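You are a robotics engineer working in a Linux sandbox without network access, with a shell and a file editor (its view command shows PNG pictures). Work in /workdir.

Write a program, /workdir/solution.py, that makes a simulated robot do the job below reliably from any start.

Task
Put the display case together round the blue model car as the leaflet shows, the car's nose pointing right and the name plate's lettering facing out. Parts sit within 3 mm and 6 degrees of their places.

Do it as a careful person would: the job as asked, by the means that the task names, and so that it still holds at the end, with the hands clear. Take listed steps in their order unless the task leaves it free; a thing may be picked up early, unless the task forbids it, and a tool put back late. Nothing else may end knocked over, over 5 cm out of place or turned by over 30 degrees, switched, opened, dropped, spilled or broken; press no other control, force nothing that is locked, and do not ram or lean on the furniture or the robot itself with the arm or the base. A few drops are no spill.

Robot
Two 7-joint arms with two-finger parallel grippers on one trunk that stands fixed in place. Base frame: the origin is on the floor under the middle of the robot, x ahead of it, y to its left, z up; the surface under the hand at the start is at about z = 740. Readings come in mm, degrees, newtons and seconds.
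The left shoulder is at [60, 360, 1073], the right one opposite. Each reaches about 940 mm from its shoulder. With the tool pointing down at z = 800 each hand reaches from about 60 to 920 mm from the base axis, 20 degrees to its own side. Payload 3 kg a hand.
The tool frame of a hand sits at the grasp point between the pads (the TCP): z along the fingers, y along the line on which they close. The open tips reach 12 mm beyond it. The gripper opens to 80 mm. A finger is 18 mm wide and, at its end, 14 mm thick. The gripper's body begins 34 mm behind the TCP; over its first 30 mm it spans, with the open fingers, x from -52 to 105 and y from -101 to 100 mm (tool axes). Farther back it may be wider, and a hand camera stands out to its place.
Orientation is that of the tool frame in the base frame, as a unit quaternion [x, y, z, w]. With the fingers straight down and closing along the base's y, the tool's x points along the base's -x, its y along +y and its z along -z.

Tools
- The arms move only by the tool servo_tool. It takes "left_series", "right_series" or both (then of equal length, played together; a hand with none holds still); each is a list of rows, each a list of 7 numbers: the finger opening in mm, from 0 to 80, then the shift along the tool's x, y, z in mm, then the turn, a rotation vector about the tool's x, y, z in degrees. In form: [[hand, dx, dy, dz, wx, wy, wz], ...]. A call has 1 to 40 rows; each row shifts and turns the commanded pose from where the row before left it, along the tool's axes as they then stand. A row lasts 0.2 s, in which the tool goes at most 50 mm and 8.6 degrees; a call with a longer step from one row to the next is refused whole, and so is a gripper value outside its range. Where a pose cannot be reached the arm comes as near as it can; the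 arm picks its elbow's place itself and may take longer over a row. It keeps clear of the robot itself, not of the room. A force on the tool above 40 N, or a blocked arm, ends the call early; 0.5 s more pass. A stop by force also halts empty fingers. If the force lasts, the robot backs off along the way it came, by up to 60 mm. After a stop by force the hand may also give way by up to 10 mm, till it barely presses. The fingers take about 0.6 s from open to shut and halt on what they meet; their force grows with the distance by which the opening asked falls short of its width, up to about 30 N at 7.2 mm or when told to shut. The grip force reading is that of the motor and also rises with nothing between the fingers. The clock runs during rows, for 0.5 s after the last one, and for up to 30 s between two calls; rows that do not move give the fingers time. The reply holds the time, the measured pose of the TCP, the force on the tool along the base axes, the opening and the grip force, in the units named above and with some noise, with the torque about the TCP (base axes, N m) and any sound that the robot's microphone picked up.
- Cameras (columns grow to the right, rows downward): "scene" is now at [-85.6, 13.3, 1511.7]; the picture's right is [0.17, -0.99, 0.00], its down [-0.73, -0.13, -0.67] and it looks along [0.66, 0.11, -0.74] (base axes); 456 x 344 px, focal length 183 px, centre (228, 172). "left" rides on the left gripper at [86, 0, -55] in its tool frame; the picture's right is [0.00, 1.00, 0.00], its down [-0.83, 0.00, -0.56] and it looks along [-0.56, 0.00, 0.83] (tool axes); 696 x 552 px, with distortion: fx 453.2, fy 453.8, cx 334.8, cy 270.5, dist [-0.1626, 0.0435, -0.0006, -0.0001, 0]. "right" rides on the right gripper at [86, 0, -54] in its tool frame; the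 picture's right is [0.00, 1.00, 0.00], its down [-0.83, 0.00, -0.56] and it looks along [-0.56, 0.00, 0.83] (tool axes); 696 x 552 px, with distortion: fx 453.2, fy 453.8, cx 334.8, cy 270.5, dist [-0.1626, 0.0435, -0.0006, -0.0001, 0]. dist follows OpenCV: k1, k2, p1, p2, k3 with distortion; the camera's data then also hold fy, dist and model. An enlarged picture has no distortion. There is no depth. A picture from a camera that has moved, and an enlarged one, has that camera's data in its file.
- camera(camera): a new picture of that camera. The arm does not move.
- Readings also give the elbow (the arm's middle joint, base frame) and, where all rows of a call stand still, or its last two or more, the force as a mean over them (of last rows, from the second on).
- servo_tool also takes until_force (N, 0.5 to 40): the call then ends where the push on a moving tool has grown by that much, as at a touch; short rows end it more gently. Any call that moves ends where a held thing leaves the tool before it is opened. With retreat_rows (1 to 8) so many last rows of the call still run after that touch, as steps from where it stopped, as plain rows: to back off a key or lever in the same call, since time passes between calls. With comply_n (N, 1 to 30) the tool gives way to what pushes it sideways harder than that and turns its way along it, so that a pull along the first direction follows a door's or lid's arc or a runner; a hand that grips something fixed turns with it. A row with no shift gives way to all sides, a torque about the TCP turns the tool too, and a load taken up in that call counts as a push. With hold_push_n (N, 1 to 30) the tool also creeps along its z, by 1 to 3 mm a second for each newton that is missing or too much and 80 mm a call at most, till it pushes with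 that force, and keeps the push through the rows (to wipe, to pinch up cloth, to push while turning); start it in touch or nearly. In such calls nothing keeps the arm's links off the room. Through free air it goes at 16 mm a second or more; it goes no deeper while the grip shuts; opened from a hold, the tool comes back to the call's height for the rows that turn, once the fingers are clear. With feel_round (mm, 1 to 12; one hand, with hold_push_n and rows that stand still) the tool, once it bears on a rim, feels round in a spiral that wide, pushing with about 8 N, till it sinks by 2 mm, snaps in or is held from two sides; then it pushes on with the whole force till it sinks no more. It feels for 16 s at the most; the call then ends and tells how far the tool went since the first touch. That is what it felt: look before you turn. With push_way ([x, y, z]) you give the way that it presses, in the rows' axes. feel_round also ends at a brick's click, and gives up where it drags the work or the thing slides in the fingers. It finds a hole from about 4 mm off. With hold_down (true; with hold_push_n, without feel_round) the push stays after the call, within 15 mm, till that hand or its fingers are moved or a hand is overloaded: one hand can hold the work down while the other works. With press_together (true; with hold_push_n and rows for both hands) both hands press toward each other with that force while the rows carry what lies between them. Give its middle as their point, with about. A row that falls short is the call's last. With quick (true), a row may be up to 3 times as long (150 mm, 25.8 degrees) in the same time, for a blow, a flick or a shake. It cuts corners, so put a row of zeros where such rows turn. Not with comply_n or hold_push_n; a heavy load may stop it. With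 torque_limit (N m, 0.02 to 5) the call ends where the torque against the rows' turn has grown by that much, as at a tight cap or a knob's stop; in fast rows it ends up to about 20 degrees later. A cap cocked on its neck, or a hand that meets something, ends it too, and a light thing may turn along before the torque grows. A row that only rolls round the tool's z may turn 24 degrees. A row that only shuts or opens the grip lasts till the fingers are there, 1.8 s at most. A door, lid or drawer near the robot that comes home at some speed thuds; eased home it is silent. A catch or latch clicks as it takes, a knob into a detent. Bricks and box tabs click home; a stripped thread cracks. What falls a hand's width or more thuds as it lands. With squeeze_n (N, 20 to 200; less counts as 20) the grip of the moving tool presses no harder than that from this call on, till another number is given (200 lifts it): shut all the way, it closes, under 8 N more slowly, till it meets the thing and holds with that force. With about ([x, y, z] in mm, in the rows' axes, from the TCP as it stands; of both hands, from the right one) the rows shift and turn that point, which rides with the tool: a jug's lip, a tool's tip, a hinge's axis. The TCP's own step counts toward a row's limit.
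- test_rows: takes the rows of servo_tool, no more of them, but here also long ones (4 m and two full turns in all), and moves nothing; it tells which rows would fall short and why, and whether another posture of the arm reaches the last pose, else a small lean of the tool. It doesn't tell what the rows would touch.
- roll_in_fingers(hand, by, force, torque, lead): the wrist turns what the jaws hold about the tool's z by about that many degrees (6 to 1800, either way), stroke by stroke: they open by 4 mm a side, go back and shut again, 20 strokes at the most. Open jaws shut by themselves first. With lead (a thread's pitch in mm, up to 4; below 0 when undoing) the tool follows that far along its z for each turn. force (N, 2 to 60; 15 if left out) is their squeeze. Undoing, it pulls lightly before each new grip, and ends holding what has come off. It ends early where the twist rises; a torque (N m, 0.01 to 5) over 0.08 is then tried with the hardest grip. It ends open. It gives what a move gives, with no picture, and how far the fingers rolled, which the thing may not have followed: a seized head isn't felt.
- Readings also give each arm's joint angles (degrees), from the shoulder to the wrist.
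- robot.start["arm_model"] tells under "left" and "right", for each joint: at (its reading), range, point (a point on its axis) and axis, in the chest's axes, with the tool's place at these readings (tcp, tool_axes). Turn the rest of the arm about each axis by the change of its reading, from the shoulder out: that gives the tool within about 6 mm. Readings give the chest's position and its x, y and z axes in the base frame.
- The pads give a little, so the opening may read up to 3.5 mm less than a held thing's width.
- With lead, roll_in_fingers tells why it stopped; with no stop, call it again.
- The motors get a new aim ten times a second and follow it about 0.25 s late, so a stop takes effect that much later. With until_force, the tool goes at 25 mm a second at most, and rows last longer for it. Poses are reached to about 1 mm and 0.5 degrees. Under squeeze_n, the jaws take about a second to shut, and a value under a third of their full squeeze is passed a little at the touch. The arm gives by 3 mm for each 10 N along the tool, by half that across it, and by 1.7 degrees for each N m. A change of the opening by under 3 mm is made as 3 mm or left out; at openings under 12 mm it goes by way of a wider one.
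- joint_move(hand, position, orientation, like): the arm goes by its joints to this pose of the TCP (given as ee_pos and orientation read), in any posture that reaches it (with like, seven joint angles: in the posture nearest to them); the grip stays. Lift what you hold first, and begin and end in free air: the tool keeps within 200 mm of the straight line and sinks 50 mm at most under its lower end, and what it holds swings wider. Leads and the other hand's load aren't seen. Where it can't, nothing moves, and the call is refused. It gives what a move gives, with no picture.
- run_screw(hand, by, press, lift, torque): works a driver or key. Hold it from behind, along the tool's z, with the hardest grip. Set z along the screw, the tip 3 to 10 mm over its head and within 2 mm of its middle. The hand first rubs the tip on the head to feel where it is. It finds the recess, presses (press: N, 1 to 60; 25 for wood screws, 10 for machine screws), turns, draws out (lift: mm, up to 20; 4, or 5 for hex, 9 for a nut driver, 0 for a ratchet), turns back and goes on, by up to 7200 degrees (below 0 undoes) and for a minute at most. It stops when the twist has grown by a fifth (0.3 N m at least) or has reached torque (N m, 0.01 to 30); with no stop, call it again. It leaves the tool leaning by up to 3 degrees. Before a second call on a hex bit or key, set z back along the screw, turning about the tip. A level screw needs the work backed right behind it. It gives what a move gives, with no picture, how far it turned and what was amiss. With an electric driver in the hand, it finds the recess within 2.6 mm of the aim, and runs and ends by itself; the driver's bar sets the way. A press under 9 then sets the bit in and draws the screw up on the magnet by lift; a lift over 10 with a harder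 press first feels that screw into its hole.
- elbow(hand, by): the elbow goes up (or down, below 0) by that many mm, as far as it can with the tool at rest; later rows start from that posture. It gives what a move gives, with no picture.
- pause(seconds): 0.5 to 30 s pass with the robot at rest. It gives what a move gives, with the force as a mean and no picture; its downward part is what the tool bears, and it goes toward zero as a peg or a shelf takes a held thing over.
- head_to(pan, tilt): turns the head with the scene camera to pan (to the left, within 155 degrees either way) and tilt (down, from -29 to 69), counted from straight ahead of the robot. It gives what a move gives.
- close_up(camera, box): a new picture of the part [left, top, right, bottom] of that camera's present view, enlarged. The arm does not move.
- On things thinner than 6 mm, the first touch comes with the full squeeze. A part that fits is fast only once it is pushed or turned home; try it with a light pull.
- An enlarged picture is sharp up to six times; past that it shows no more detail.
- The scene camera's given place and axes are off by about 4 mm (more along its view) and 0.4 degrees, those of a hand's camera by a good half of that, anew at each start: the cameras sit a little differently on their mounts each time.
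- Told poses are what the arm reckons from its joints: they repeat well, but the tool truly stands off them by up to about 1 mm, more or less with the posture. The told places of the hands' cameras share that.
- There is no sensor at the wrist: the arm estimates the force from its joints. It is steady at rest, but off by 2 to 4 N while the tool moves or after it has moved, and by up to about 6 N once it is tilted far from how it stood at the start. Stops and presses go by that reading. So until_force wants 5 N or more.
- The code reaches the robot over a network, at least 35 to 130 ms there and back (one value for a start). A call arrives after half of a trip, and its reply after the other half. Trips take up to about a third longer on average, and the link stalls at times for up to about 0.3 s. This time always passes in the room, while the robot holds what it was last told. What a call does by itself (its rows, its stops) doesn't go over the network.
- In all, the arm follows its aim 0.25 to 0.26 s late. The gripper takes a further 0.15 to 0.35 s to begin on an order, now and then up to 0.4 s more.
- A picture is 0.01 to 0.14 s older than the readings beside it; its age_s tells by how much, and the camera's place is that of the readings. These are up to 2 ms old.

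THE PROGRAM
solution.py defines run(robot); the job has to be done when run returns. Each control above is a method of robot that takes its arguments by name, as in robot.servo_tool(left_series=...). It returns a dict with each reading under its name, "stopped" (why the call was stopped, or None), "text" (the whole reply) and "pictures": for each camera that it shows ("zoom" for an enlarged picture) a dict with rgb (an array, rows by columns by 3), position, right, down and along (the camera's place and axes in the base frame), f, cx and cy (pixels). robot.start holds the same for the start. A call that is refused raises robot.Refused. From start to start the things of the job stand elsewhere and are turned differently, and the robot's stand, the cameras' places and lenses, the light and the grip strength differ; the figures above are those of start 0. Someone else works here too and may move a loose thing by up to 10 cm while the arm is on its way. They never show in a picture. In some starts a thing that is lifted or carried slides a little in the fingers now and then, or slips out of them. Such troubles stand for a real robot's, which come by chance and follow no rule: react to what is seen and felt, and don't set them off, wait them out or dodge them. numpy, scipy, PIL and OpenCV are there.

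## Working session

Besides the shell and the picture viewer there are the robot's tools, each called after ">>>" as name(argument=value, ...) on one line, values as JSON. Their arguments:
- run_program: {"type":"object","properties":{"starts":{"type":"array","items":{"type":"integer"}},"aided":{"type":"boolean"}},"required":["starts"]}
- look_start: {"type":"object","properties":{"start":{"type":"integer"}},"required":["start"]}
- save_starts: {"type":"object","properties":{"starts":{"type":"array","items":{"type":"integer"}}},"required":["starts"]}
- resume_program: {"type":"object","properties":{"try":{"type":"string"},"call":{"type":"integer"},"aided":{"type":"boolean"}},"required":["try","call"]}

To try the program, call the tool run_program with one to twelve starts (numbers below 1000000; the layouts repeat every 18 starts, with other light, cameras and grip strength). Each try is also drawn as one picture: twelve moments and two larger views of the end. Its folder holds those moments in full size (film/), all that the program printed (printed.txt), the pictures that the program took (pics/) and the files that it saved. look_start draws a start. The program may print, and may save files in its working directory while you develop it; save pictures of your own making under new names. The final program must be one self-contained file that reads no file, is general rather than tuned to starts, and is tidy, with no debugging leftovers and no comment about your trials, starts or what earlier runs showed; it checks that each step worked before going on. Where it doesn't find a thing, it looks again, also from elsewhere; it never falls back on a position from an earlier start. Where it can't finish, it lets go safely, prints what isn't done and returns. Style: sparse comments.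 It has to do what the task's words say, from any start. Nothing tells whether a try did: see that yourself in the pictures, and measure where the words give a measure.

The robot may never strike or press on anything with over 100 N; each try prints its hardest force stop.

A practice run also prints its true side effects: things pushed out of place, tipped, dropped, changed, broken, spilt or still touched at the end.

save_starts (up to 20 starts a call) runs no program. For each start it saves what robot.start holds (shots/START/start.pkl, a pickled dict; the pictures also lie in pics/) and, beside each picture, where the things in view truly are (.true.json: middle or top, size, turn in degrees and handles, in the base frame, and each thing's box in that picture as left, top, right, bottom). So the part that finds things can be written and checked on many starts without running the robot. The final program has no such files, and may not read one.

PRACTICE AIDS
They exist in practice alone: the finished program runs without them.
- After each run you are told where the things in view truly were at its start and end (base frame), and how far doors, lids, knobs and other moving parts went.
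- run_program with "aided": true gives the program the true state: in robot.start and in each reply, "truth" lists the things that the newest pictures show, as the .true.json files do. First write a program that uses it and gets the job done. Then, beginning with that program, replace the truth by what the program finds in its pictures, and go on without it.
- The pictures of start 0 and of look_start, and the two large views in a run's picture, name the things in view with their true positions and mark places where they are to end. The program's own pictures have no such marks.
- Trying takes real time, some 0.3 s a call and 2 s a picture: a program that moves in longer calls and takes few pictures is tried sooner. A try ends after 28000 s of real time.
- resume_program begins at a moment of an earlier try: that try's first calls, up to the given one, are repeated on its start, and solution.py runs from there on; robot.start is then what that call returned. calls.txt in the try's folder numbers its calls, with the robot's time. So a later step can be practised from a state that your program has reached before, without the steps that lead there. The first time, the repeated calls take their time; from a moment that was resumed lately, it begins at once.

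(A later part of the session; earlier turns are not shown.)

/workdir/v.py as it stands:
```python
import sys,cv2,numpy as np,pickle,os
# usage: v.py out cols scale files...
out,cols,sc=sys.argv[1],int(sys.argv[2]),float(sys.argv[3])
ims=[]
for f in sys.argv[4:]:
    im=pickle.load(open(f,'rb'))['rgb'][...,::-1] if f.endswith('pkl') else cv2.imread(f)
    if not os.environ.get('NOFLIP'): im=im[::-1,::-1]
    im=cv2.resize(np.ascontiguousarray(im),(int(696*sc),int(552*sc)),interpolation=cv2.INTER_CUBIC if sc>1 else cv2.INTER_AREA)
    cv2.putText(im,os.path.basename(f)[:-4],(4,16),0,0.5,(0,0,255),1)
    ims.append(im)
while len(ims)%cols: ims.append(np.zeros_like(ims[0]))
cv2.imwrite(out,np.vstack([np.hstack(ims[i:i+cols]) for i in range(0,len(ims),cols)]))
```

>>> run_program(starts=[2,4,9,15], aided=true)

```text
start 2: the program ran to its end; ended at 188 s after 108 calls; force stops 0; side effects: none; picture: runs/010_start2/film.png
truly, at the start (base frame, mm): slotted corner post middle [815.0, 205.0, 793.0], turned -90.0 degrees; slotted corner post middle [815.0, 155.0, 793.0], turned -90.0 degrees; slotted corner post middle [815.0, 105.0, 793.0], turned -90.0 degrees; slotted corner post middle [815.0, 55.0, 793.0], turned -90.0 degrees; blue model car middle [653.0, -257.0, 769.0], turned -113.0 degrees; long clear pane middle [690.0, -60.0, 784.0], turned 0.0 degrees; long clear pane middle [690.0, -100.0, 784.0], turned 0.0 degrees; short clear pane middle [802.0, 300.0, 784.0], turned 0.0 degrees; short clear pane middle [802.0, 260.0, 784.0], turned 0.0 degrees; clear case lid middle [644.0, 413.0, 766.0], turned -10.0 degrees; name plate middle [626.0, 276.0, 759.0], turned -9.0 degrees; case plinth middle [657.0, 115.0, 765.0], turned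 -90.0 degrees; display case project board middle [710.0, 105.0, 754.0], turned -90.0 degrees
truly, at the end (base frame, mm): slotted corner post middle [721.0, 225.0, 797.0], turned -90.0 degrees; slotted corner post middle [613.0, 225.0, 797.0], turned -89.0 degrees; slotted corner post middle [815.0, 105.0, 793.0], turned -90.0 degrees; slotted corner post middle [721.0, 5.0, 797.0], turned -90.0 degrees; blue model car middle [653.0, -257.0, 769.0], turned -113.0 degrees; long clear pane middle [721.0, 115.0, 806.0], turned 90.0 degrees; long clear pane middle [613.0, 115.0, 806.0], turned 90.0 degrees; short clear pane middle [668.0, 226.0, 806.0], turned 0.0 degrees; short clear pane middle [667.0, 6.0, 806.0], turned 0.0 degrees; clear case lid middle [644.0, 413.0, 766.0], turned -10.0 degrees; name plate middle [626.0, 276.0, 759.0], turned -9.0 degrees
post left 8
    grip [ -0.7   0.2 -30.6] -90.0 0 w 14.0
    lift [ -0.6  -0.3 -30.2] -90.0 0 w 14.0
    hover [  0.    0.4 -30. ] -90.0 0 w 14.0
    end [ 0.4 -0.1 -0.6]
    in [ -0.4   0.1 -30.4] -90.0 0 w 14.0
post left 8
    grip [ -0.1   0.1 -30.9] -90.0 0 w 14.0
    lift [  0.3   0.1 -30.8] -90.0 0 w 14.0
    hover [  0.2   0.4 -30.6] -90.0 0 w 14.0
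    end [ 0.3 -0.3 -0.3]
    in [ -0.3   0.3 -30.7] -90.0 0 w 14.0
post right 26
    grip [  0.2   0.1 -30.1] -90.0 0 w 14.0
    lift [ -0.3  -0.7 -29.8] -90.0 0 w 14.0
    hover [  1.5  -1.7 -29.3] -90.0 0 w 14.0
    end [-0.3  1.3 -1.1]
    in [  0.3  -1.3 -29.9] -90.0 0 w 14.0
post right 26
!! 82.0 None ['right hand out of reach, approached as far as the arm can: row 6 (row 6: the arm is stretched; short by 11.0 mm and 0.0 degrees)']
!! 83.3 None ['right hand out of reach, approached as far as the arm can: row 3 (row 3: the arm is stretched; short by 9.0 mm and 0.0 degrees)']
    grip [  8.3   7.  -82.4] -90.0 0 w 0.0
!! 85.5 None ['right hand out of reach, approached as far as the arm can: row 1 (row 1: the arm is stretched; short by 3.0 mm and 0.0 degrees)']
    lift [  8.4   7.3 -79.2] -90.0 0 w 0.0
!! 86.5 None ['right hand out of reach, approached as far as the arm can: row 2 (row 2: the arm is stretched; short by 8.0 mm and 0.0 degrees)']
    hover [  7.6   6.4 -92.2] -90.0 0 w 0.0
pane right 26
    grip [  1.4  -1.  -27.2] 0.0 1 w 3.1
    lift [  0.8  -2.  -27.4] 0.0 0 w 3.1
    hover [  0.    0.4 -28.9] 89.0 1 w 3.1
    end [0.7 0.7 5.7]
    in [ -0.7   0.3 -28.7] 90.0 1 w 3.1
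pane right 0
    grip [  0.7  -0.4 -25.8] 0.0 1 w 3.1
    lift [  0.   -1.4 -25.5] 0.0 0 w 3.1
    hover [  0.1   0.  -26.5] 90.0 1 w 3.1
    end [0.5 0.1 0.3]
    in [ -0.5  -0.1 -26.3] 90.0 0 w 3.1
pane left 0
    grip [ -0.7  -0.3 -27. ] 0.0 0 w 3.1
    lift [ -1.3   0.5 -26.9] 0.0 0 w 3.1
    hover [ -0.6   0.2 -27.7] 0.0 0 w 3.1
    end [ 1.4  0.8 68.7]
    in [ -0.4   0.2 -26.7] 0.0 0 w 3.1
pane left 0
    grip [  0.4   0.1 -25.8] 0.0 0 w 3.1
    lift [  0.9  -0.2 -25.8] 0.0 0 w 3.1
    hover [  0.9  -0.3 -25.8] 0.0 0 w 3.1
    end [ 0.2  0.2 -0.3]
    in [  0.8   0.8 -25.7] 0.0 0 w 3.1

start 4: the program ran to its end; ended at 194 s after 108 calls; force stops 0; side effects: none; picture: runs/010_start4/film.png
truly, at the start (base frame, mm): slotted corner post middle [765.0, 55.0, 793.0], turned -90.0 degrees; slotted corner post middle [765.0, 5.0, 793.0], turned -90.0 degrees; slotted corner post middle [765.0, -45.0, 793.0], turned -90.0 degrees; slotted corner post middle [765.0, -95.0, 793.0], turned -90.0 degrees; blue model car middle [648.0, -385.0, 769.0], turned -86.0 degrees; long clear pane middle [640.0, -210.0, 784.0], turned 0.0 degrees; long clear pane middle [640.0, -250.0, 784.0], turned 0.0 degrees; short clear pane middle [752.0, 150.0, 784.0], turned 0.0 degrees; short clear pane middle [752.0, 110.0, 784.0], turned 0.0 degrees; clear case lid middle [572.0, 316.0, 764.0], turned 165.0 degrees; name plate middle [553.0, 143.0, 759.0], turned -19.0 degrees; case plinth middle [607.0, -35.0, 765.0], turned -90.0 degrees; display case project board middle [660.0, -45.0, 754.0], turned -90.0 degrees
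truly, at the end (base frame, mm): slotted corner post middle [671.0, 75.0, 797.0], turned -91.0 degrees; slotted corner post middle [563.0, 75.0, 797.0], turned -90.0 degrees; slotted corner post middle [561.0, -173.0, 778.0], turned 160.0 degrees; slotted corner post middle [672.0, -145.0, 797.0], turned -90.0 degrees; blue model car middle [648.0, -385.0, 769.0], turned -87.0 degrees; long clear pane middle [672.0, -35.0, 806.0], turned 90.0 degrees; long clear pane middle [563.0, -35.0, 806.0], turned 90.0 degrees; short clear pane middle [617.0, 76.0, 806.0], turned 0.0 degrees; short clear pane middle [614.0, -145.0, 815.0], turned 1.0 degrees; clear case lid middle [572.0, 316.0, 764.0], turned 165.0 degrees; name plate middle [553.0, 143.0, 759.0], turned -19.0 degrees
post left 8
    grip [  0.5   0.2 -30.1] -90.0 0 w 14.0
    lift [  0.9   0.2 -29.9] -90.0 0 w 14.0
    hover [  0.    0.  -29.1] -90.0 0 w 14.0
    end [-0.1 -0.4 -1.1]
    in [  0.1   0.4 -29.9] -90.0 0 w 14.0
post left 8
    grip [ -0.3  -0.3 -30.7] -90.0 0 w 14.0
    lift [  0.   -0.2 -31.1] -90.0 0 w 14.0
    hover [ -0.7  -0.3 -30.9] -90.0 0 w 14.0
    end [ 0.6 -0.1 -0.3]
    in [ -0.6   0.1 -30.7] -90.0 0 w 14.0
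post right 0
    grip [  0.2   0.1 -31.9] -90.0 0 w 14.0
    lift [  0.1   0.  -32. ] -90.0 0 w 14.0
    hover [  0.5  -0.7 -32.3] -90.0 0 w 14.0
    end [0.  0.5 1. ]
    in [  0.   -0.5 -32. ] -90.0 1 w 14.0
post right 8
    grip [ -0.1   0.1 -31.2] -90.0 0 w 14.0
    lift [  0.1  -0.1 -30.8] -90.0 0 w 14.0
!! 90.8 stopped in row 15 (right hand): the held thing left the tool; the commanded pose is now the measured one []
    hover [  65.1  -21.1 -137.9] -90.0 0 w 0.0
pane right 0
    grip [ -0.3   0.3 -26.2] 0.0 0 w 3.0
    lift [  0.2  -0.6 -26.2] 0.0 0 w 3.0
    hover [  0.4  -0.7 -26.2] 90.0 0 w 3.0
    end [0.8 0.6 0.4]
    in [  0.2  -0.6 -26.4] 90.0 0 w 3.0
pane right 0
    grip [  0.4   0.3 -25.5] 0.0 0 w 3.0
    lift [  0.3   0.3 -26. ] 0.0 0 w 3.0
    hover [  0.7  -0.1 -25.3] 90.0 0 w 3.0
    end [ 0.7  0.2 -0.4]
    in [  0.3  -0.2 -25.6] 90.0 1 w 3.0
pane left 0
    grip [ -0.5   0.  -26. ] 0.0 0 w 3.0
    lift [ -0.6  -0.2 -26.4] 0.0 0 w 3.0
    hover [ -0.4   0.3 -26.7] 0.0 0 w 3.0
    end [ 1.7  1.1 13.1]
    in [ -0.7  -0.1 -26.1] 0.0 2 w 3.0
pane left 0
    grip [  0.3  -0.4 -26.6] 0.0 0 w 3.0
    lift [  0.1  -0.4 -27.1] 0.0 0 w 3.0
    hover [  0.7  -0.3 -27.4] 0.0 0 w 3.0
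    end [-0.4  0.5  0.7]
    in [  0.4  -0.5 -26.7] 0.0 0 w 3.0

start 9: the program ran to its end; ended at 206 s after 110 calls; force stops 0; side effects: none; picture: runs/010_start9/film.png
truly, at the start (base frame, mm): slotted corner post middle [615.0, 105.0, 793.0], turned -90.0 degrees; slotted corner post middle [615.0, 55.0, 793.0], turned -90.0 degrees; slotted corner post middle [615.0, 5.0, 793.0], turned -90.0 degrees; slotted corner post middle [615.0, -45.0, 793.0], turned -90.0 degrees; blue model car middle [462.0, -364.0, 769.0], turned 114.0 degrees; long clear pane middle [490.0, -160.0, 784.0], turned 0.0 degrees; long clear pane middle [490.0, -200.0, 784.0], turned 0.0 degrees; short clear pane middle [602.0, 200.0, 784.0], turned 0.0 degrees; short clear pane middle [602.0, 160.0, 784.0], turned 0.0 degrees; clear case lid middle [460.0, 349.0, 764.0], turned 5.0 degrees; name plate middle [393.0, 193.0, 759.0], turned -142.0 degrees; display case leaflet middle [816.0, 142.0, 873.0], turned -83.0 degrees; case plinth middle [457.0, 15.0, 765.0], turned -90.0 degrees; display case project board middle [510.0, 5.0, 754.0], turned -90.0 degrees
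truly, at the end (base frame, mm): slotted corner post middle [521.0, 125.0, 797.0], turned -90.0 degrees; slotted corner post middle [413.0, 125.0, 797.0], turned -90.0 degrees; slotted corner post middle [413.0, -95.0, 797.0], turned -90.0 degrees; slotted corner post middle [521.0, -95.0, 797.0], turned -90.0 degrees; blue model car middle [462.0, -364.0, 769.0], turned 114.0 degrees; long clear pane middle [521.0, 15.0, 806.0], turned 90.0 degrees; long clear pane middle [413.0, 15.0, 806.0], turned 90.0 degrees; short clear pane middle [467.0, 125.0, 806.0], turned 0.0 degrees; short clear pane middle [468.0, -95.0, 806.0], turned 0.0 degrees; clear case lid middle [460.0, 350.0, 764.0], turned 5.0 degrees; name plate middle [393.0, 193.0, 759.0], turned -142.0 degrees; folded blue t-shirt middle [610.0, 703.0, 771.0], turned -89.0 degrees
post left 0
    grip [  0.3   0.  -30.6] -90.0 0 w 14.1
    lift [  0.1   0.  -30.7] -90.0 0 w 14.1
    hover [ -0.2   0.3 -30.5] -90.0 0 w 14.1
    end [ 0.2  0.  -0.6]
    in [ -0.2   0.  -30.4] -90.0 0 w 14.1
post left 0
    grip [ -0.5   0.2 -31.5] -90.0 0 w 14.1
    lift [ -0.5  -0.6 -31.2] -90.0 0 w 14.1
    hover [ -0.8   0.  -30.5] -90.0 0 w 14.1
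    end [0.8 0.3 0.4]
    in [ -0.8  -0.3 -31.4] -90.0 0 w 14.1
post right 0
    grip [ -0.2  -0.3 -30.6] -90.0 0 w 14.1
    lift [ -0.4   0.  -30.8] -90.0 0 w 14.1
    hover [ -0.4   0.4 -30.1] -90.0 0 w 14.1
    end [ 0.6  0.3 -0.3]
    in [ -0.6  -0.3 -30.7] -90.0 0 w 14.1
post right 0
    grip [  0.4   0.6 -31.5] -90.0 0 w 14.1
    lift [  0.9   0.9 -31.6] -90.0 0 w 14.1
    hover [  0.2  -0.1 -31.3] -90.0 0 w 14.1
    end [-0.1  0.7  0.4]
    in [  0.1  -0.7 -31.4] -90.0 0 w 14.1
pane right 0
    grip [  0.4   0.4 -25.3] 0.0 0 w 3.0
    lift [  0.3   0.1 -25. ] 0.0 0 w 3.0
    hover [ -0.1   0.2 -25. ] 90.0 0 w 3.0
    end [ 0.3 -0.4 -0.6]
    in [ -0.3   0.4 -25.4] 90.0 0 w 3.0
pane right 0
    grip [ -0.9  -0.2 -26.3] 0.0 0 w 3.0
    lift [ -0.7   0.3 -25.9] 0.0 0 w 3.0
    hover [  0.5  -1.5 -26.4] 90.0 0 w 3.0
    end [0.4 0.6 0.2]
    in [ -0.4  -0.6 -26.2] 90.0 0 w 3.0
pane left 0
    grip [  0.2  -0.1 -25.6] 0.0 0 w 3.0
    lift [  0.2   0.1 -25.3] 0.0 0 w 3.0
    hover [ -0.5  -0.1 -25.2] 0.0 0 w 3.0
    end [ 0.6  0.3 -0.8]
    in [  0.4  -0.3 -25.2] 0.0 0 w 3.0
pane left 0
    grip [  0.2  -0.3 -26.8] 0.0 0 w 3.0
    lift [  0.3   0.4 -26.3] 0.0 0 w 3.0
    hover [  0.5  -0.5 -27.1] 0.0 0 w 3.0
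    end [-0.2  0.3  0.7]
    in [  0.2  -0.3 -26.7] 0.0 0 w 3.0

start 15: the program ran to its end; ended at 207 s after 110 calls; force stops 0; side effects: none; picture: runs/010_start15/film.png
truly, at the start (base frame, mm): slotted corner post middle [815.0, 155.0, 793.0], turned -90.0 degrees; slotted corner post middle [815.0, 105.0, 793.0], turned -90.0 degrees; slotted corner post middle [815.0, 55.0, 793.0], turned -90.0 degrees; slotted corner post middle [815.0, 5.0, 793.0], turned -90.0 degrees; blue model car middle [690.0, -235.0, 774.0], turned 0.0 degrees; long clear pane middle [690.0, -110.0, 784.0], turned 0.0 degrees; long clear pane middle [690.0, -150.0, 784.0], turned 0.0 degrees; short clear pane middle [802.0, 250.0, 784.0], turned 0.0 degrees; short clear pane middle [802.0, 210.0, 784.0], turned 0.0 degrees; clear case lid middle [639.0, 336.0, 766.0], turned 3.0 degrees; name plate middle [581.0, 231.0, 759.0], turned -6.0 degrees; case plinth middle [657.0, 65.0, 765.0], turned -90.0 degrees; display case project board middle [710.0, 55.0, 754.0], turned -90.0 degrees
truly, at the end (base frame, mm): slotted corner post middle [721.0, 176.0, 797.0], turned -90.0 degrees; slotted corner post middle [613.0, 175.0, 797.0], turned -90.0 degrees; slotted corner post middle [613.0, -45.0, 797.0], turned -90.0 degrees; slotted corner post middle [721.0, -45.0, 797.0], turned -90.0 degrees; blue model car middle [691.0, -235.0, 774.0], turned 0.0 degrees; long clear pane middle [721.0, 66.0, 806.0], turned 90.0 degrees; long clear pane middle [612.0, 65.0, 806.0], turned 90.0 degrees; short clear pane middle [667.0, 176.0, 806.0], turned 0.0 degrees; short clear pane middle [668.0, -44.0, 806.0], turned 0.0 degrees; clear case lid middle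 [639.0, 336.0, 766.0], turned 3.0 degrees; name plate middle [581.0, 231.0, 759.0], turned -6.0 degrees
post left 8
    grip [ -0.4  -0.2 -30.1] -90.0 0 w 14.0
    lift [  0.1   0.6 -30. ] -90.0 0 w 14.0
    hover [  0.   -0.3 -30.1] -90.0 1 w 14.0
    end [ 0.4  0.5 -1. ]
    in [ -0.4  -0.5 -30. ] -90.0 0 w 14.0
post left 14
    grip [ -0.5  -0.2 -30.6] -90.0 0 w 14.0
    lift [ -0.3  -0.1 -29.8] -90.0 0 w 14.0
    hover [ -0.4   0.2 -29.9] -90.0 0 w 14.0
    end [ 0.7 -0.2 -0.7]
    in [ -0.7   0.2 -30.3] -90.0 0 w 14.0
post right 26
    grip [ -0.7   0.2 -32.1] -90.0 0 w 14.0
    lift [ -0.6  -0.1 -32. ] -90.0 0 w 14.0
    hover [ -0.7   0.4 -31.4] -90.0 0 w 14.0
    end [0.8 0.  1.1]
    in [ -0.8   0.  -32.1] -90.0 0 w 14.0
post right 26
    grip [ -0.2   0.2 -30.8] -90.0 0 w 14.0
    lift [ -0.4   0.6 -30.9] -90.0 0 w 14.0
    hover [ -0.6   0.8 -30.8] -90.0 0 w 14.0
    end [-0.1 -0.1 -0.2]
    in [  0.1   0.1 -30.8] -90.0 0 w 14.0
pane right 14
    grip [  0.2   0.2 -26.4] 0.0 0 w 3.1
    lift [  0.2   0.6 -26.3] 0.0 0 w 3.1
    hover [ -0.9   0.9 -25.5] 90.0 0 w 3.1
    end [ 0.5 -0.1  0.2]
    in [ -0.5   1.1 -26.2] 90.0 0 w 3.1
pane right 0
    grip [ -0.6   0.2 -26. ] 0.0 0 w 3.1
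    lift [ -1.    0.9 -26.3] 0.0 0 w 3.1
    hover [ -0.3  -0.3 -25.9] 90.0 0 w 3.1
    end [0.3 0.4 0. ]
    in [ -0.3   0.6 -26. ] 90.0 0 w 3.1
pane left 0
    grip [ -0.1  -0.3 -25.4] 0.0 0 w 3.1
    lift [  0.4   0.2 -25.5] 0.0 0 w 3.1
    hover [  0.    0.1 -25.8] 0.0 0 w 3.1
    end [ 0.6  0.4 -0.4]
    in [  0.4   0.6 -25.6] 0.0 0 w 3.1
pane left 0
    grip [ -0.2  -0.2 -26.2] 0.0 0 w 3.1
    lift [  0.    0.6 -26.7] 0.0 0 w 3.1
    hover [ -0.4   0.5 -27.2] 0.0 0 w 3.1
    end [0.5 0.6 0.3]
    in [ -0.5   0.4 -26.3] 0.0 0 w 3.1
```

```bash
cd /workdir
ls runs/010_start4 | tr '\n' ' '; R=runs/010_start4; python3 v.py tmp/b.png 3 0.7 $R/{01_overR,02_overL,03_call,17_posthover,20_longscene,21_longdone}.pkl
```

```text
01_overR.pkl 02_overL.pkl 03_call.pkl 04_calbl.pkl 05_calr.pkl 06_calbr.pkl 07_postpre.pkl 08_posthover.pkl 09_postdone.pkl 10_postpre.pkl 11_posthover.pkl 12_postdone.pkl 13_postpre.pkl 14_posthover.pkl 15_postdone.pkl 16_postpre.pkl 17_posthover.pkl 18_longpre.pkl 19_longhover.pkl 20_longscene.pkl 21_longdone.pkl 22_longpre.pkl 23_longhover.pkl 24_longscene.pkl 25_longdone.pkl 26_shortpre.pkl 27_shorthover.pkl 28_shortscene.pkl 29_shortdone.pkl 30_shortpre.pkl 31_shorthover.pkl 32_shortscene.pkl 33_shortdone.pkl calls.txt film film.png pics printed.txt solution.py 
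```

View /workdir/tmp/b.png

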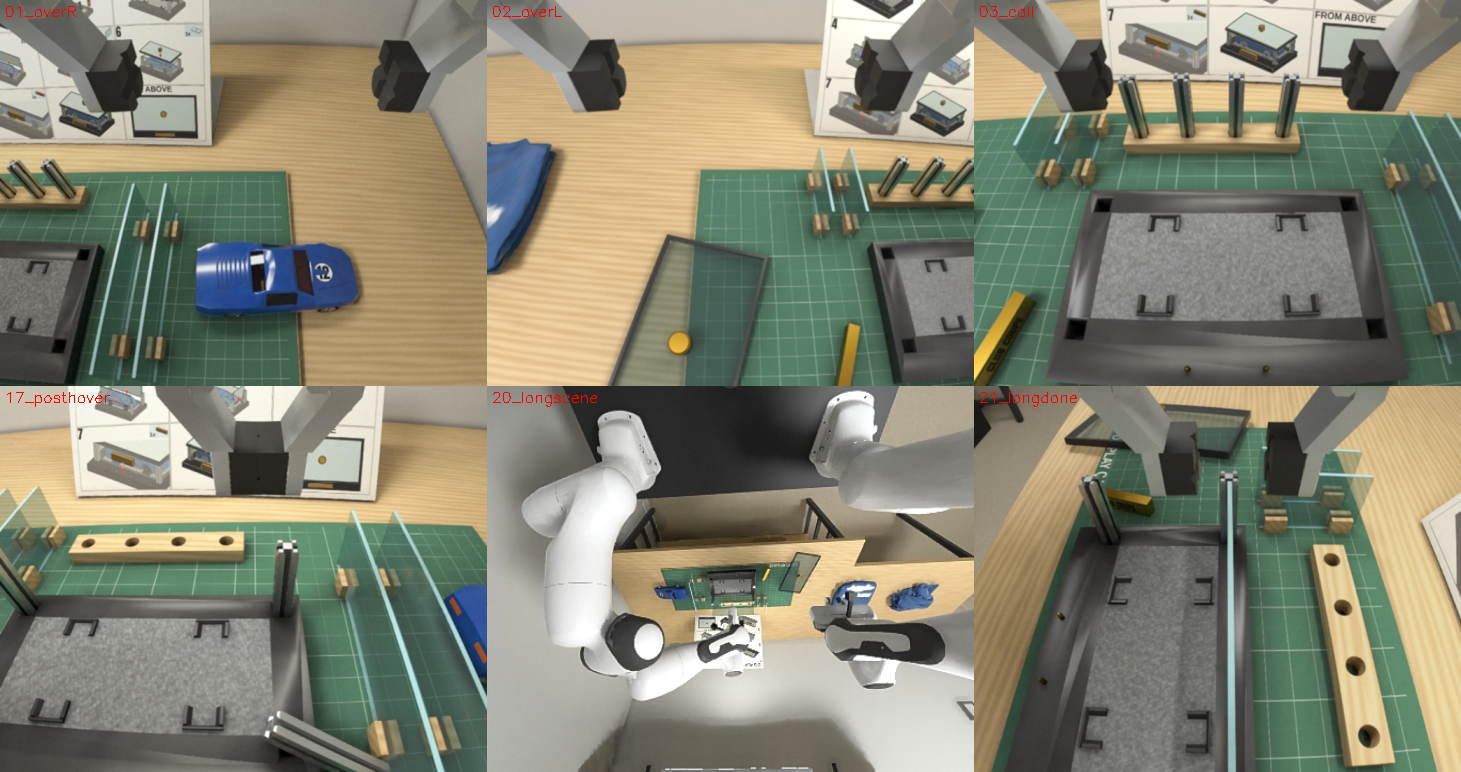

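```bash
cd /workdir; ls; ls runs; cat src/a_core.py
```

```text
dev.py
e.py
geo.py
mont.py
pics
runs
shots
solution.py
src
start0
tab.py
tmp
v.py
002_start1
003_start0
004_start0
005_start0
006_start0
007_start0
008_start0
009_start0
010_start15
010_start2
010_start4
010_start9
"""Assembles the display case: posts, car, long panes, short panes, lid, name plate."""
import itertools

import cv2
import numpy as np
from scipy.spatial.transform import Rotation

# Poses are 4 x 4 matrices in mm. The kit frame lies in the middle of the plinth's top face,
# x away from the name plate's side and z up.


def pose(x=0.0, y=0.0, z=0.0, yaw=0.0, pitch=0.0, roll=0.0):
    m = np.eye(4)
    m[:3, :3] = Rotation.from_euler("ZYX", [yaw, pitch, roll], degrees=True).as_matrix()
    m[:3, 3] = x, y, z
    return m


def twist(v):
    """Pose from a shift and a rotation vector in degrees."""
    m = np.eye(4)
    m[:3, :3] = cv2.Rodrigues(np.radians(np.asarray(v[3:6], float)))[0]
    m[:3, 3] = v[:3]
    return m


def untwist(m):
    return np.r_[m[:3, 3], Rotation.from_matrix(m[:3, :3]).as_rotvec(degrees=True)]


def inv(m):
    out = np.eye(4)
    out[:3, :3] = m[:3, :3].T
    out[:3, 3] = -m[:3, :3].T @ m[:3, 3]
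    return out


def apply(m, points):
    return np.asarray(points, float) @ m[:3, :3].T + m[:3, 3]


def shifted(m, v):
    out = m.copy()
    out[:3, 3] += v
    return out


def raised(m, dz):
    return shifted(m, (0, 0, dz))


def at_height(m, z):
    return raised(m, z - m[2, 3])


def apart(a, b):
    """Distance and angle between two poses."""
    d = untwist(inv(a) @ b)
    return np.linalg.norm(d[:3]), np.linalg.norm(d[3:])


def heading(m):
    return np.degrees(np.arctan2(m[1, 0], m[0, 0]))


def unit(v):
    v = np.asarray(v, float)
    return v / np.maximum(np.linalg.norm(v, axis=-1, keepdims=True), 1e-9)


DOWN = pose(pitch=180)


def tool(x=0.0, y=0.0, z=0.0, yaw=0.0, lean=0.0):
    """Fingers down, camera behind them; a lean points the fingers away from the camera's side."""
    return pose(x, y, z, yaw, -lean) @ DOWN


class Trouble(Exception):
    """A step did not go as planned and has to be looked at again."""


# ---------------------------------------------------------------- arms


class Arm:
    def __init__(self, robot, name):
        self.robot, self.name = robot, name
        self.side = 1 if name == "left" else -1
        self.shoulder = np.array(robot.start["chest position"]) + (60, 360 * self.side, 0)
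        self.read(robot.start)
        self.aim = self.pose
        self.grip = min(self.width, 80.0)
        self.mount = np.eye(4)

    def read(self, reply):
        self.pose = np.eye(4)
        self.pose[:3, :3] = Rotation.from_quat(reply[self.name + "_orientation"]).as_matrix()
        self.pose[:3, 3] = reply[self.name + "_ee_pos"]
        self.width = reply[self.name + "_width"]
        self.force = np.array(reply[self.name + "_ft_force"])

    def split(self, m):
        """A tool pose as position, tilt vector and the yaw that the last joint can reach."""
        axis = np.cross((0, 0, -1), m[:3, 2])
        tilt = unit(axis) * np.degrees(np.arccos(np.clip(-m[2, 2], -1, 1)))
        yaw = heading(twist(np.r_[0, 0, 0, -tilt]) @ m @ DOWN)
        middle = self.azimuth(m) - 45 * self.side
        return np.r_[m[:3, 3], tilt, middle + (yaw - middle + 180) % 360 - 180]

    @staticmethod
    def join(v):
        return twist(v[:6]) @ tool(yaw=v[6])

    def azimuth(self, m):
        d = m[:3, 3] - 207 * m[:3, 2] - self.shoulder
        return np.degrees(np.arctan2(d[1], d[0]))

    def strain(self, m):
        """Above 1 the arm is too stretched, too folded or too wound up to work well."""
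        d = m[:3, 3] - 207 * m[:3, 2] - self.shoulder
        along = d @ m[:3, 2]
        reach = np.hypot(np.linalg.norm(d - along * m[:3, 2]) - 88, along)
        wind = abs(self.side * (self.split(m)[6] - self.azimuth(m)) + 45)
        return max(reach / 700, 230 / max(reach, 1), wind / 160)

    def rows(self, targets, step, turn):
        """Rows through the targets that start and end gently; step may be one number a target."""
        rows, now = [], self.aim
        for target, size in zip(targets, np.broadcast_to(step, len(targets))):
            a, b = self.split(now), self.split(target)
            if apart(now, target)[1] < 20:
                b[6] = a[6] + (b[6] - a[6] + 180) % 360 - 180
            angle = np.linalg.norm(b[3:6] - a[3:6]) + abs(b[6] - a[6])
            n = int(max(1, np.ceil(np.linalg.norm(b[:3] - a[:3]) / size), np.ceil(angle / turn)))
            ease = np.ones(n) if size < 8 or size > 50 or n < 2 else np.r_[0.25, 0.75, np.ones(n - 2), 0.75, 0.25]
            for s in np.cumsum(ease) / ease.sum():
                new = self.join(a + (b - a) * s)
                rows.append([float(self.grip)] + untwist(inv(now) @ new).tolist())
                now = new
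        return rows

    def reaches(self, targets):
        try:
            reply = self.robot.test_rows(**{self.name + "_series": self.rows(targets, 400, 60)})
        except self.robot.Refused:
            return False
        return "short" not in reply["text"]

    def play(self, rows, **options):
        """Runs rows and keeps track of the commanded pose; returns why they were stopped."""
        for first in range(0, len(rows), 40):
            part = rows[first:first + 40]
            reply = self.robot.servo_tool(**{self.name + "_series": part}, **options)
            self.read(reply)
            line = [self.aim]
            for row in part:
                line.append(line[-1] @ twist(row[1:]))
            if reply["stopped"]:
                self.aim = self.pose
                return reply["stopped"]
            self.aim = line[-1]
        return None

    def move(self, *targets, step=40, turn=7.5, **options):
        stopped = self.play(self.rows(targets, step, turn), **options)
        if not stopped:
            off = untwist(inv(self.aim) @ self.pose)
            self.aim = self.aim @ twist(off * (0.35 if np.linalg.norm(off[:3]) < 3 else 1))
        return stopped

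    def jaws(self, width):
        self.grip = float(np.clip(width, 0, 80))
        return self.play([[self.grip, 0, 0, 0, 0, 0, 0]] * 2)
```

```bash
cd /workdir; cat e.py; cat geo.py; cat v.py; cat tab.py
```

```text
import pickle
np.set_printoptions(precision=1,suppress=True,linewidth=200)
def run(robot):
    A={h:Arm(robot,h) for h in('left','right')}; L,R=A['left'],A['right']
    T={'t':robot.start['truth']}
    def things(name): return [x for x in T['t'] if name in x['name']]
    n=[0]
    def shot(c,tag):
        r=robot.camera(camera=c); p=r['pictures'][c]; T['t']=r['truth']; p['truth']=r['truth']
        if c in A: p['tool']=A[c].pose; p['width']=A[c].width
        p['arms']={h:(A[h].pose,A[h].width) for h in A}
        n[0]+=1; pickle.dump(p,open('%02d_%s.pkl'%(n[0],tag),'wb')); return p
    orig=robot.servo_tool
    held={}
    def servo(**kw):
        r=orig(**kw); T['t']=r['truth']
        extra=[l[:200] for l in r['text'].split('\n') if not l.startswith(('left_','right_','time','chest','head','left joints','right joints','stopped'))]
        if extra or (r['stopped'] and 'as much as was asked' not in r['stopped']): print('!!',r['time'],r['stopped'],extra)
        return r
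    robot.servo_tool=servo
    def inhand(a,name,tag):
        c=[x for x in things(name)]
        if not c: print(tag,'unseen'); return
        x=min(c,key=lambda x:np.linalg.norm(np.array(x['centre'])-a.pose[:3,3]))
        print('   ',tag,np.array(x['centre'])-a.pose[:3,3],x['yaw'],x['tilt'],'w',a.width)
    c=things('plinth')[0]['centre']; K=pose(c[0],c[1],772)
    def park(a): a.move(at_height(a.aim,max(a.aim[2,3],960)),tool(450,K[1,3]+a.side*380,1040))
    def lean_for(a,poses):
        for lean in (0,8,14,20,26):
            if max(a.strain(m@tool(lean=lean)) for m in poses)<0.97: break
        return lean
    R.move(K@tool(0,-320,290)); shot('right','overR')
    L.move(K@tool(0,290,290)); shot('left','overL')
    for a in (L,R):
        a.move(K@tool(0,0,178)); shot(a.name,'cal'+a.name[0])
        a.move(K@tool(-60,a.side*60,130,-a.side*40)); shot(a.name,'calb'+a.name[0])
        park(a)
    for a,pairs in ((L,((90,(64,110)),(40,(-44,110)))),(R,((-60,(64,-110)),(-10,(-44,-110))))):
        for y,(sx,sy) in pairs:
            src=K@pose(158,y,52); dst=K@pose(sx,sy,56); lean=lean_for(a,[src,dst]); g=tool(lean=lean)
            a.grip=30
            print('post',a.name,lean)
            a.move(raised(src@g,60)); shot(a.name,'postpre')
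            a.move(src@g,step=10); a.jaws(0); inhand(a,'post','grip')
            a.move(raised(src@g,25),step=6); inhand(a,'post','lift')
            a.move(raised(src@g,110),raised(dst@g,106),raised(dst@g,28),step=25); shot(a.name,'posthover'); inhand(a,'post','hover')
            if a.width<10: a.jaws(30); a.move(raised(dst@g,106)); continue
            a.move(raised(dst@g,-8),step=3,until_force=10); print('    end',a.pose[:3,3]-dst[:3,3]); inhand(a,'post','in')
            a.jaws(30); a.move(raised(dst@g,60)); shot(a.name,'postdone')
        park(a)
    for a,o,name,items in ((R,L,'long',((pose(33,-175,38),pose(64,0,60,90)),(pose(33,-215,38),pose(-44,0,60,90)))),(L,R,'short',((pose(145,145,38),pose(10,-110,60)),(pose(145,185,38),pose(10,110,60))))):
        for s,d in items:
            src=K@s; dst=K@d; lean=lean_for(a,[src,dst]); g=tool(lean=lean); a.grip=22
            print('pane',a.name,lean)
            a.move(raised(src@g,110)); shot(a.name,name+'pre')
            a.move(raised(src@g,30),src@g,step=(25,10)); a.jaws(0); inhand(a,name,'grip')
            a.move(raised(src@g,30),step=6); inhand(a,name,'lift')
            a.move(raised(src@g,125),raised(dst@g,103),raised(dst@g,78),step=25); shot(a.name,name+'hover'); inhand(a,name,'hover')
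            if a.width<2: a.jaws(22); a.move(raised(dst@g,106)); continue
            shot('scene',name+'scene')
            a.move(raised(dst@g,-8),step=3,until_force=10); print('    end',a.pose[:3,3]-dst[:3,3]); inhand(a,name,'in')
            a.jaws(22); a.move(raised(dst@g,100)); shot(a.name,name+'done')
        park(a)
import numpy as np,cv2,pickle,json
def load(f):
    if f.endswith('pkl'): return pickle.load(open(f,'rb'))
    d=json.load(open(f[:-4]+'.json')); d={k:(np.array(v) if isinstance(v,list) else v) for k,v in d.items()}
    d['rgb']=cv2.imread(f)[...,::-1].copy(); return d
def axes(p):
    R=np.array([p['right'],p['down'],p['along']],float); u,s,vt=np.linalg.svd(R); return u@vt
def proj(p,X):
    X=np.asarray(X,float); c=(X-p['position'])@axes(p).T
    x=c[...,0]/c[...,2]; y=c[...,1]/c[...,2]
    if 'dist' in p:
        k1,k2,p1,p2,k3=p['dist']; r2=x*x+y*y; g=1+k1*r2+k2*r2*r2+k3*r2**3
        x,y=x*g+2*p1*x*y+p2*(r2+2*x*x), y*g+p1*(r2+2*y*y)+2*p2*x*y
    return np.stack([p['cx']+p['f']*x,p['cy']+p.get('fy',p['f'])*y],-1)
def ray(p,uv):
    uv=np.asarray(uv,float).reshape(-1,1,2)
    K=np.array([[p['f'],0,p['cx']],[0,p.get('fy',p['f']),p['cy']],[0,0,1]])
    n=cv2.undistortPointsIter(uv,K,np.array(p.get('dist',np.zeros(5))),None,None,(3,50,1e-9)).reshape(-1,2)
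    d=np.c_[n,np.ones(len(n))]@axes(p); return d/np.linalg.norm(d,axis=1,keepdims=True)
def hit(p,uv,z):
    d=ray(p,uv); return p['position']+d*((z-p['position'][2])/d[:,2:3])
def tri(ps,uvs):
    A=np.zeros((3,3));b=np.zeros(3)
    for p,uv in zip(ps,uvs):
        d=ray(p,uv)[0]; M=np.eye(3)-np.outer(d,d); A+=M;b+=M@p['position']
    return np.linalg.solve(A,b)
def ortho(p,c,hx,hy,z,res,grid=10,gain=1.0):
    # up = +x, left = +y
    xs=c[0]+hx-np.arange(int(2*hx*res)+1)/res; ys=c[1]+hy-np.arange(int(2*hy*res)+1)/res
    X,Y=np.meshgrid(xs,ys,indexing='ij'); uv=proj(p,np.stack([X,Y,np.full_like(X,z)],-1)).astype(np.float32)
    im=cv2.remap(p['rgb'],uv[...,0],uv[...,1],cv2.INTER_CUBIC)[...,::-1].copy()
    im=np.clip(255*(im/255.)**(1/gain),0,255).astype(np.uint8)
    if grid:
        for k in range(-int(hx//grid),int(hx//grid)+1):
            r=int(round((hx-k*grid)*res)); cv2.line(im,(0,r),(8,r),(0,0,255),1); cv2.putText(im,str(k*grid),(9,r+4),0,.33,(0,255,255),1)
            for j in range(-int(hy//grid),int(hy//grid)+1): im[min(r,im.shape[0]-1),min(int(round((hy-j*grid)*res)),im.shape[1]-1)]=(0,255,255)
        for j in range(-int(hy//grid),int(hy//grid)+1):
            q=int(round((hy-j*grid)*res)); cv2.line(im,(q,0),(q,8),(0,0,255),1); cv2.putText(im,str(j*grid),(q-10,20),0,.33,(0,255,255),1)
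    return im
import sys,cv2,numpy as np,pickle,os
# usage: v.py out cols scale files...
out,cols,sc=sys.argv[1],int(sys.argv[2]),float(sys.argv[3])
ims=[]
for f in sys.argv[4:]:
    im=pickle.load(open(f,'rb'))['rgb'][...,::-1] if f.endswith('pkl') else cv2.imread(f)
    if not os.environ.get('NOFLIP'): im=im[::-1,::-1]
    im=cv2.resize(np.ascontiguousarray(im),(int(696*sc),int(552*sc)),interpolation=cv2.INTER_CUBIC if sc>1 else cv2.INTER_AREA)
    cv2.putText(im,os.path.basename(f)[:-4],(4,16),0,0.5,(0,0,255),1)
    ims.append(im)
while len(ims)%cols: ims.append(np.zeros_like(ims[0]))
cv2.imwrite(out,np.vstack([np.hstack(ims[i:i+cols]) for i in range(0,len(ims),cols)]))
import json,glob,pickle,sys
for i in range(18):
    print('---',i)
    seen={}
    for c in ['scene','left','right']:
        for t in json.load(open(f'shots/{i}/pics/000_{c}.true.json'))['things']:
            seen[(t['name'],tuple(t['centre']))]=t
    for k in sorted(seen):
        t=seen[k]
        print('  ',t['name'][:18].ljust(18),t['centre'],t['size'],t['yaw'],t['tilt'],t['foot_top_z'],{a:b for a,b in t.items() if a not in('name','centre','size','yaw','tilt','foot_top_z','box')} or '')
    s=pickle.load(open(f'shots/{i}/start.pkl','rb'))
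    print('  ',s['left_ee_pos'],s['right_ee_pos'],s['head pan, tilt'],s['chest position'],s['pictures']['left']['f'],s['pictures']['scene']['f'],s['pictures']['scene']['position'])
```

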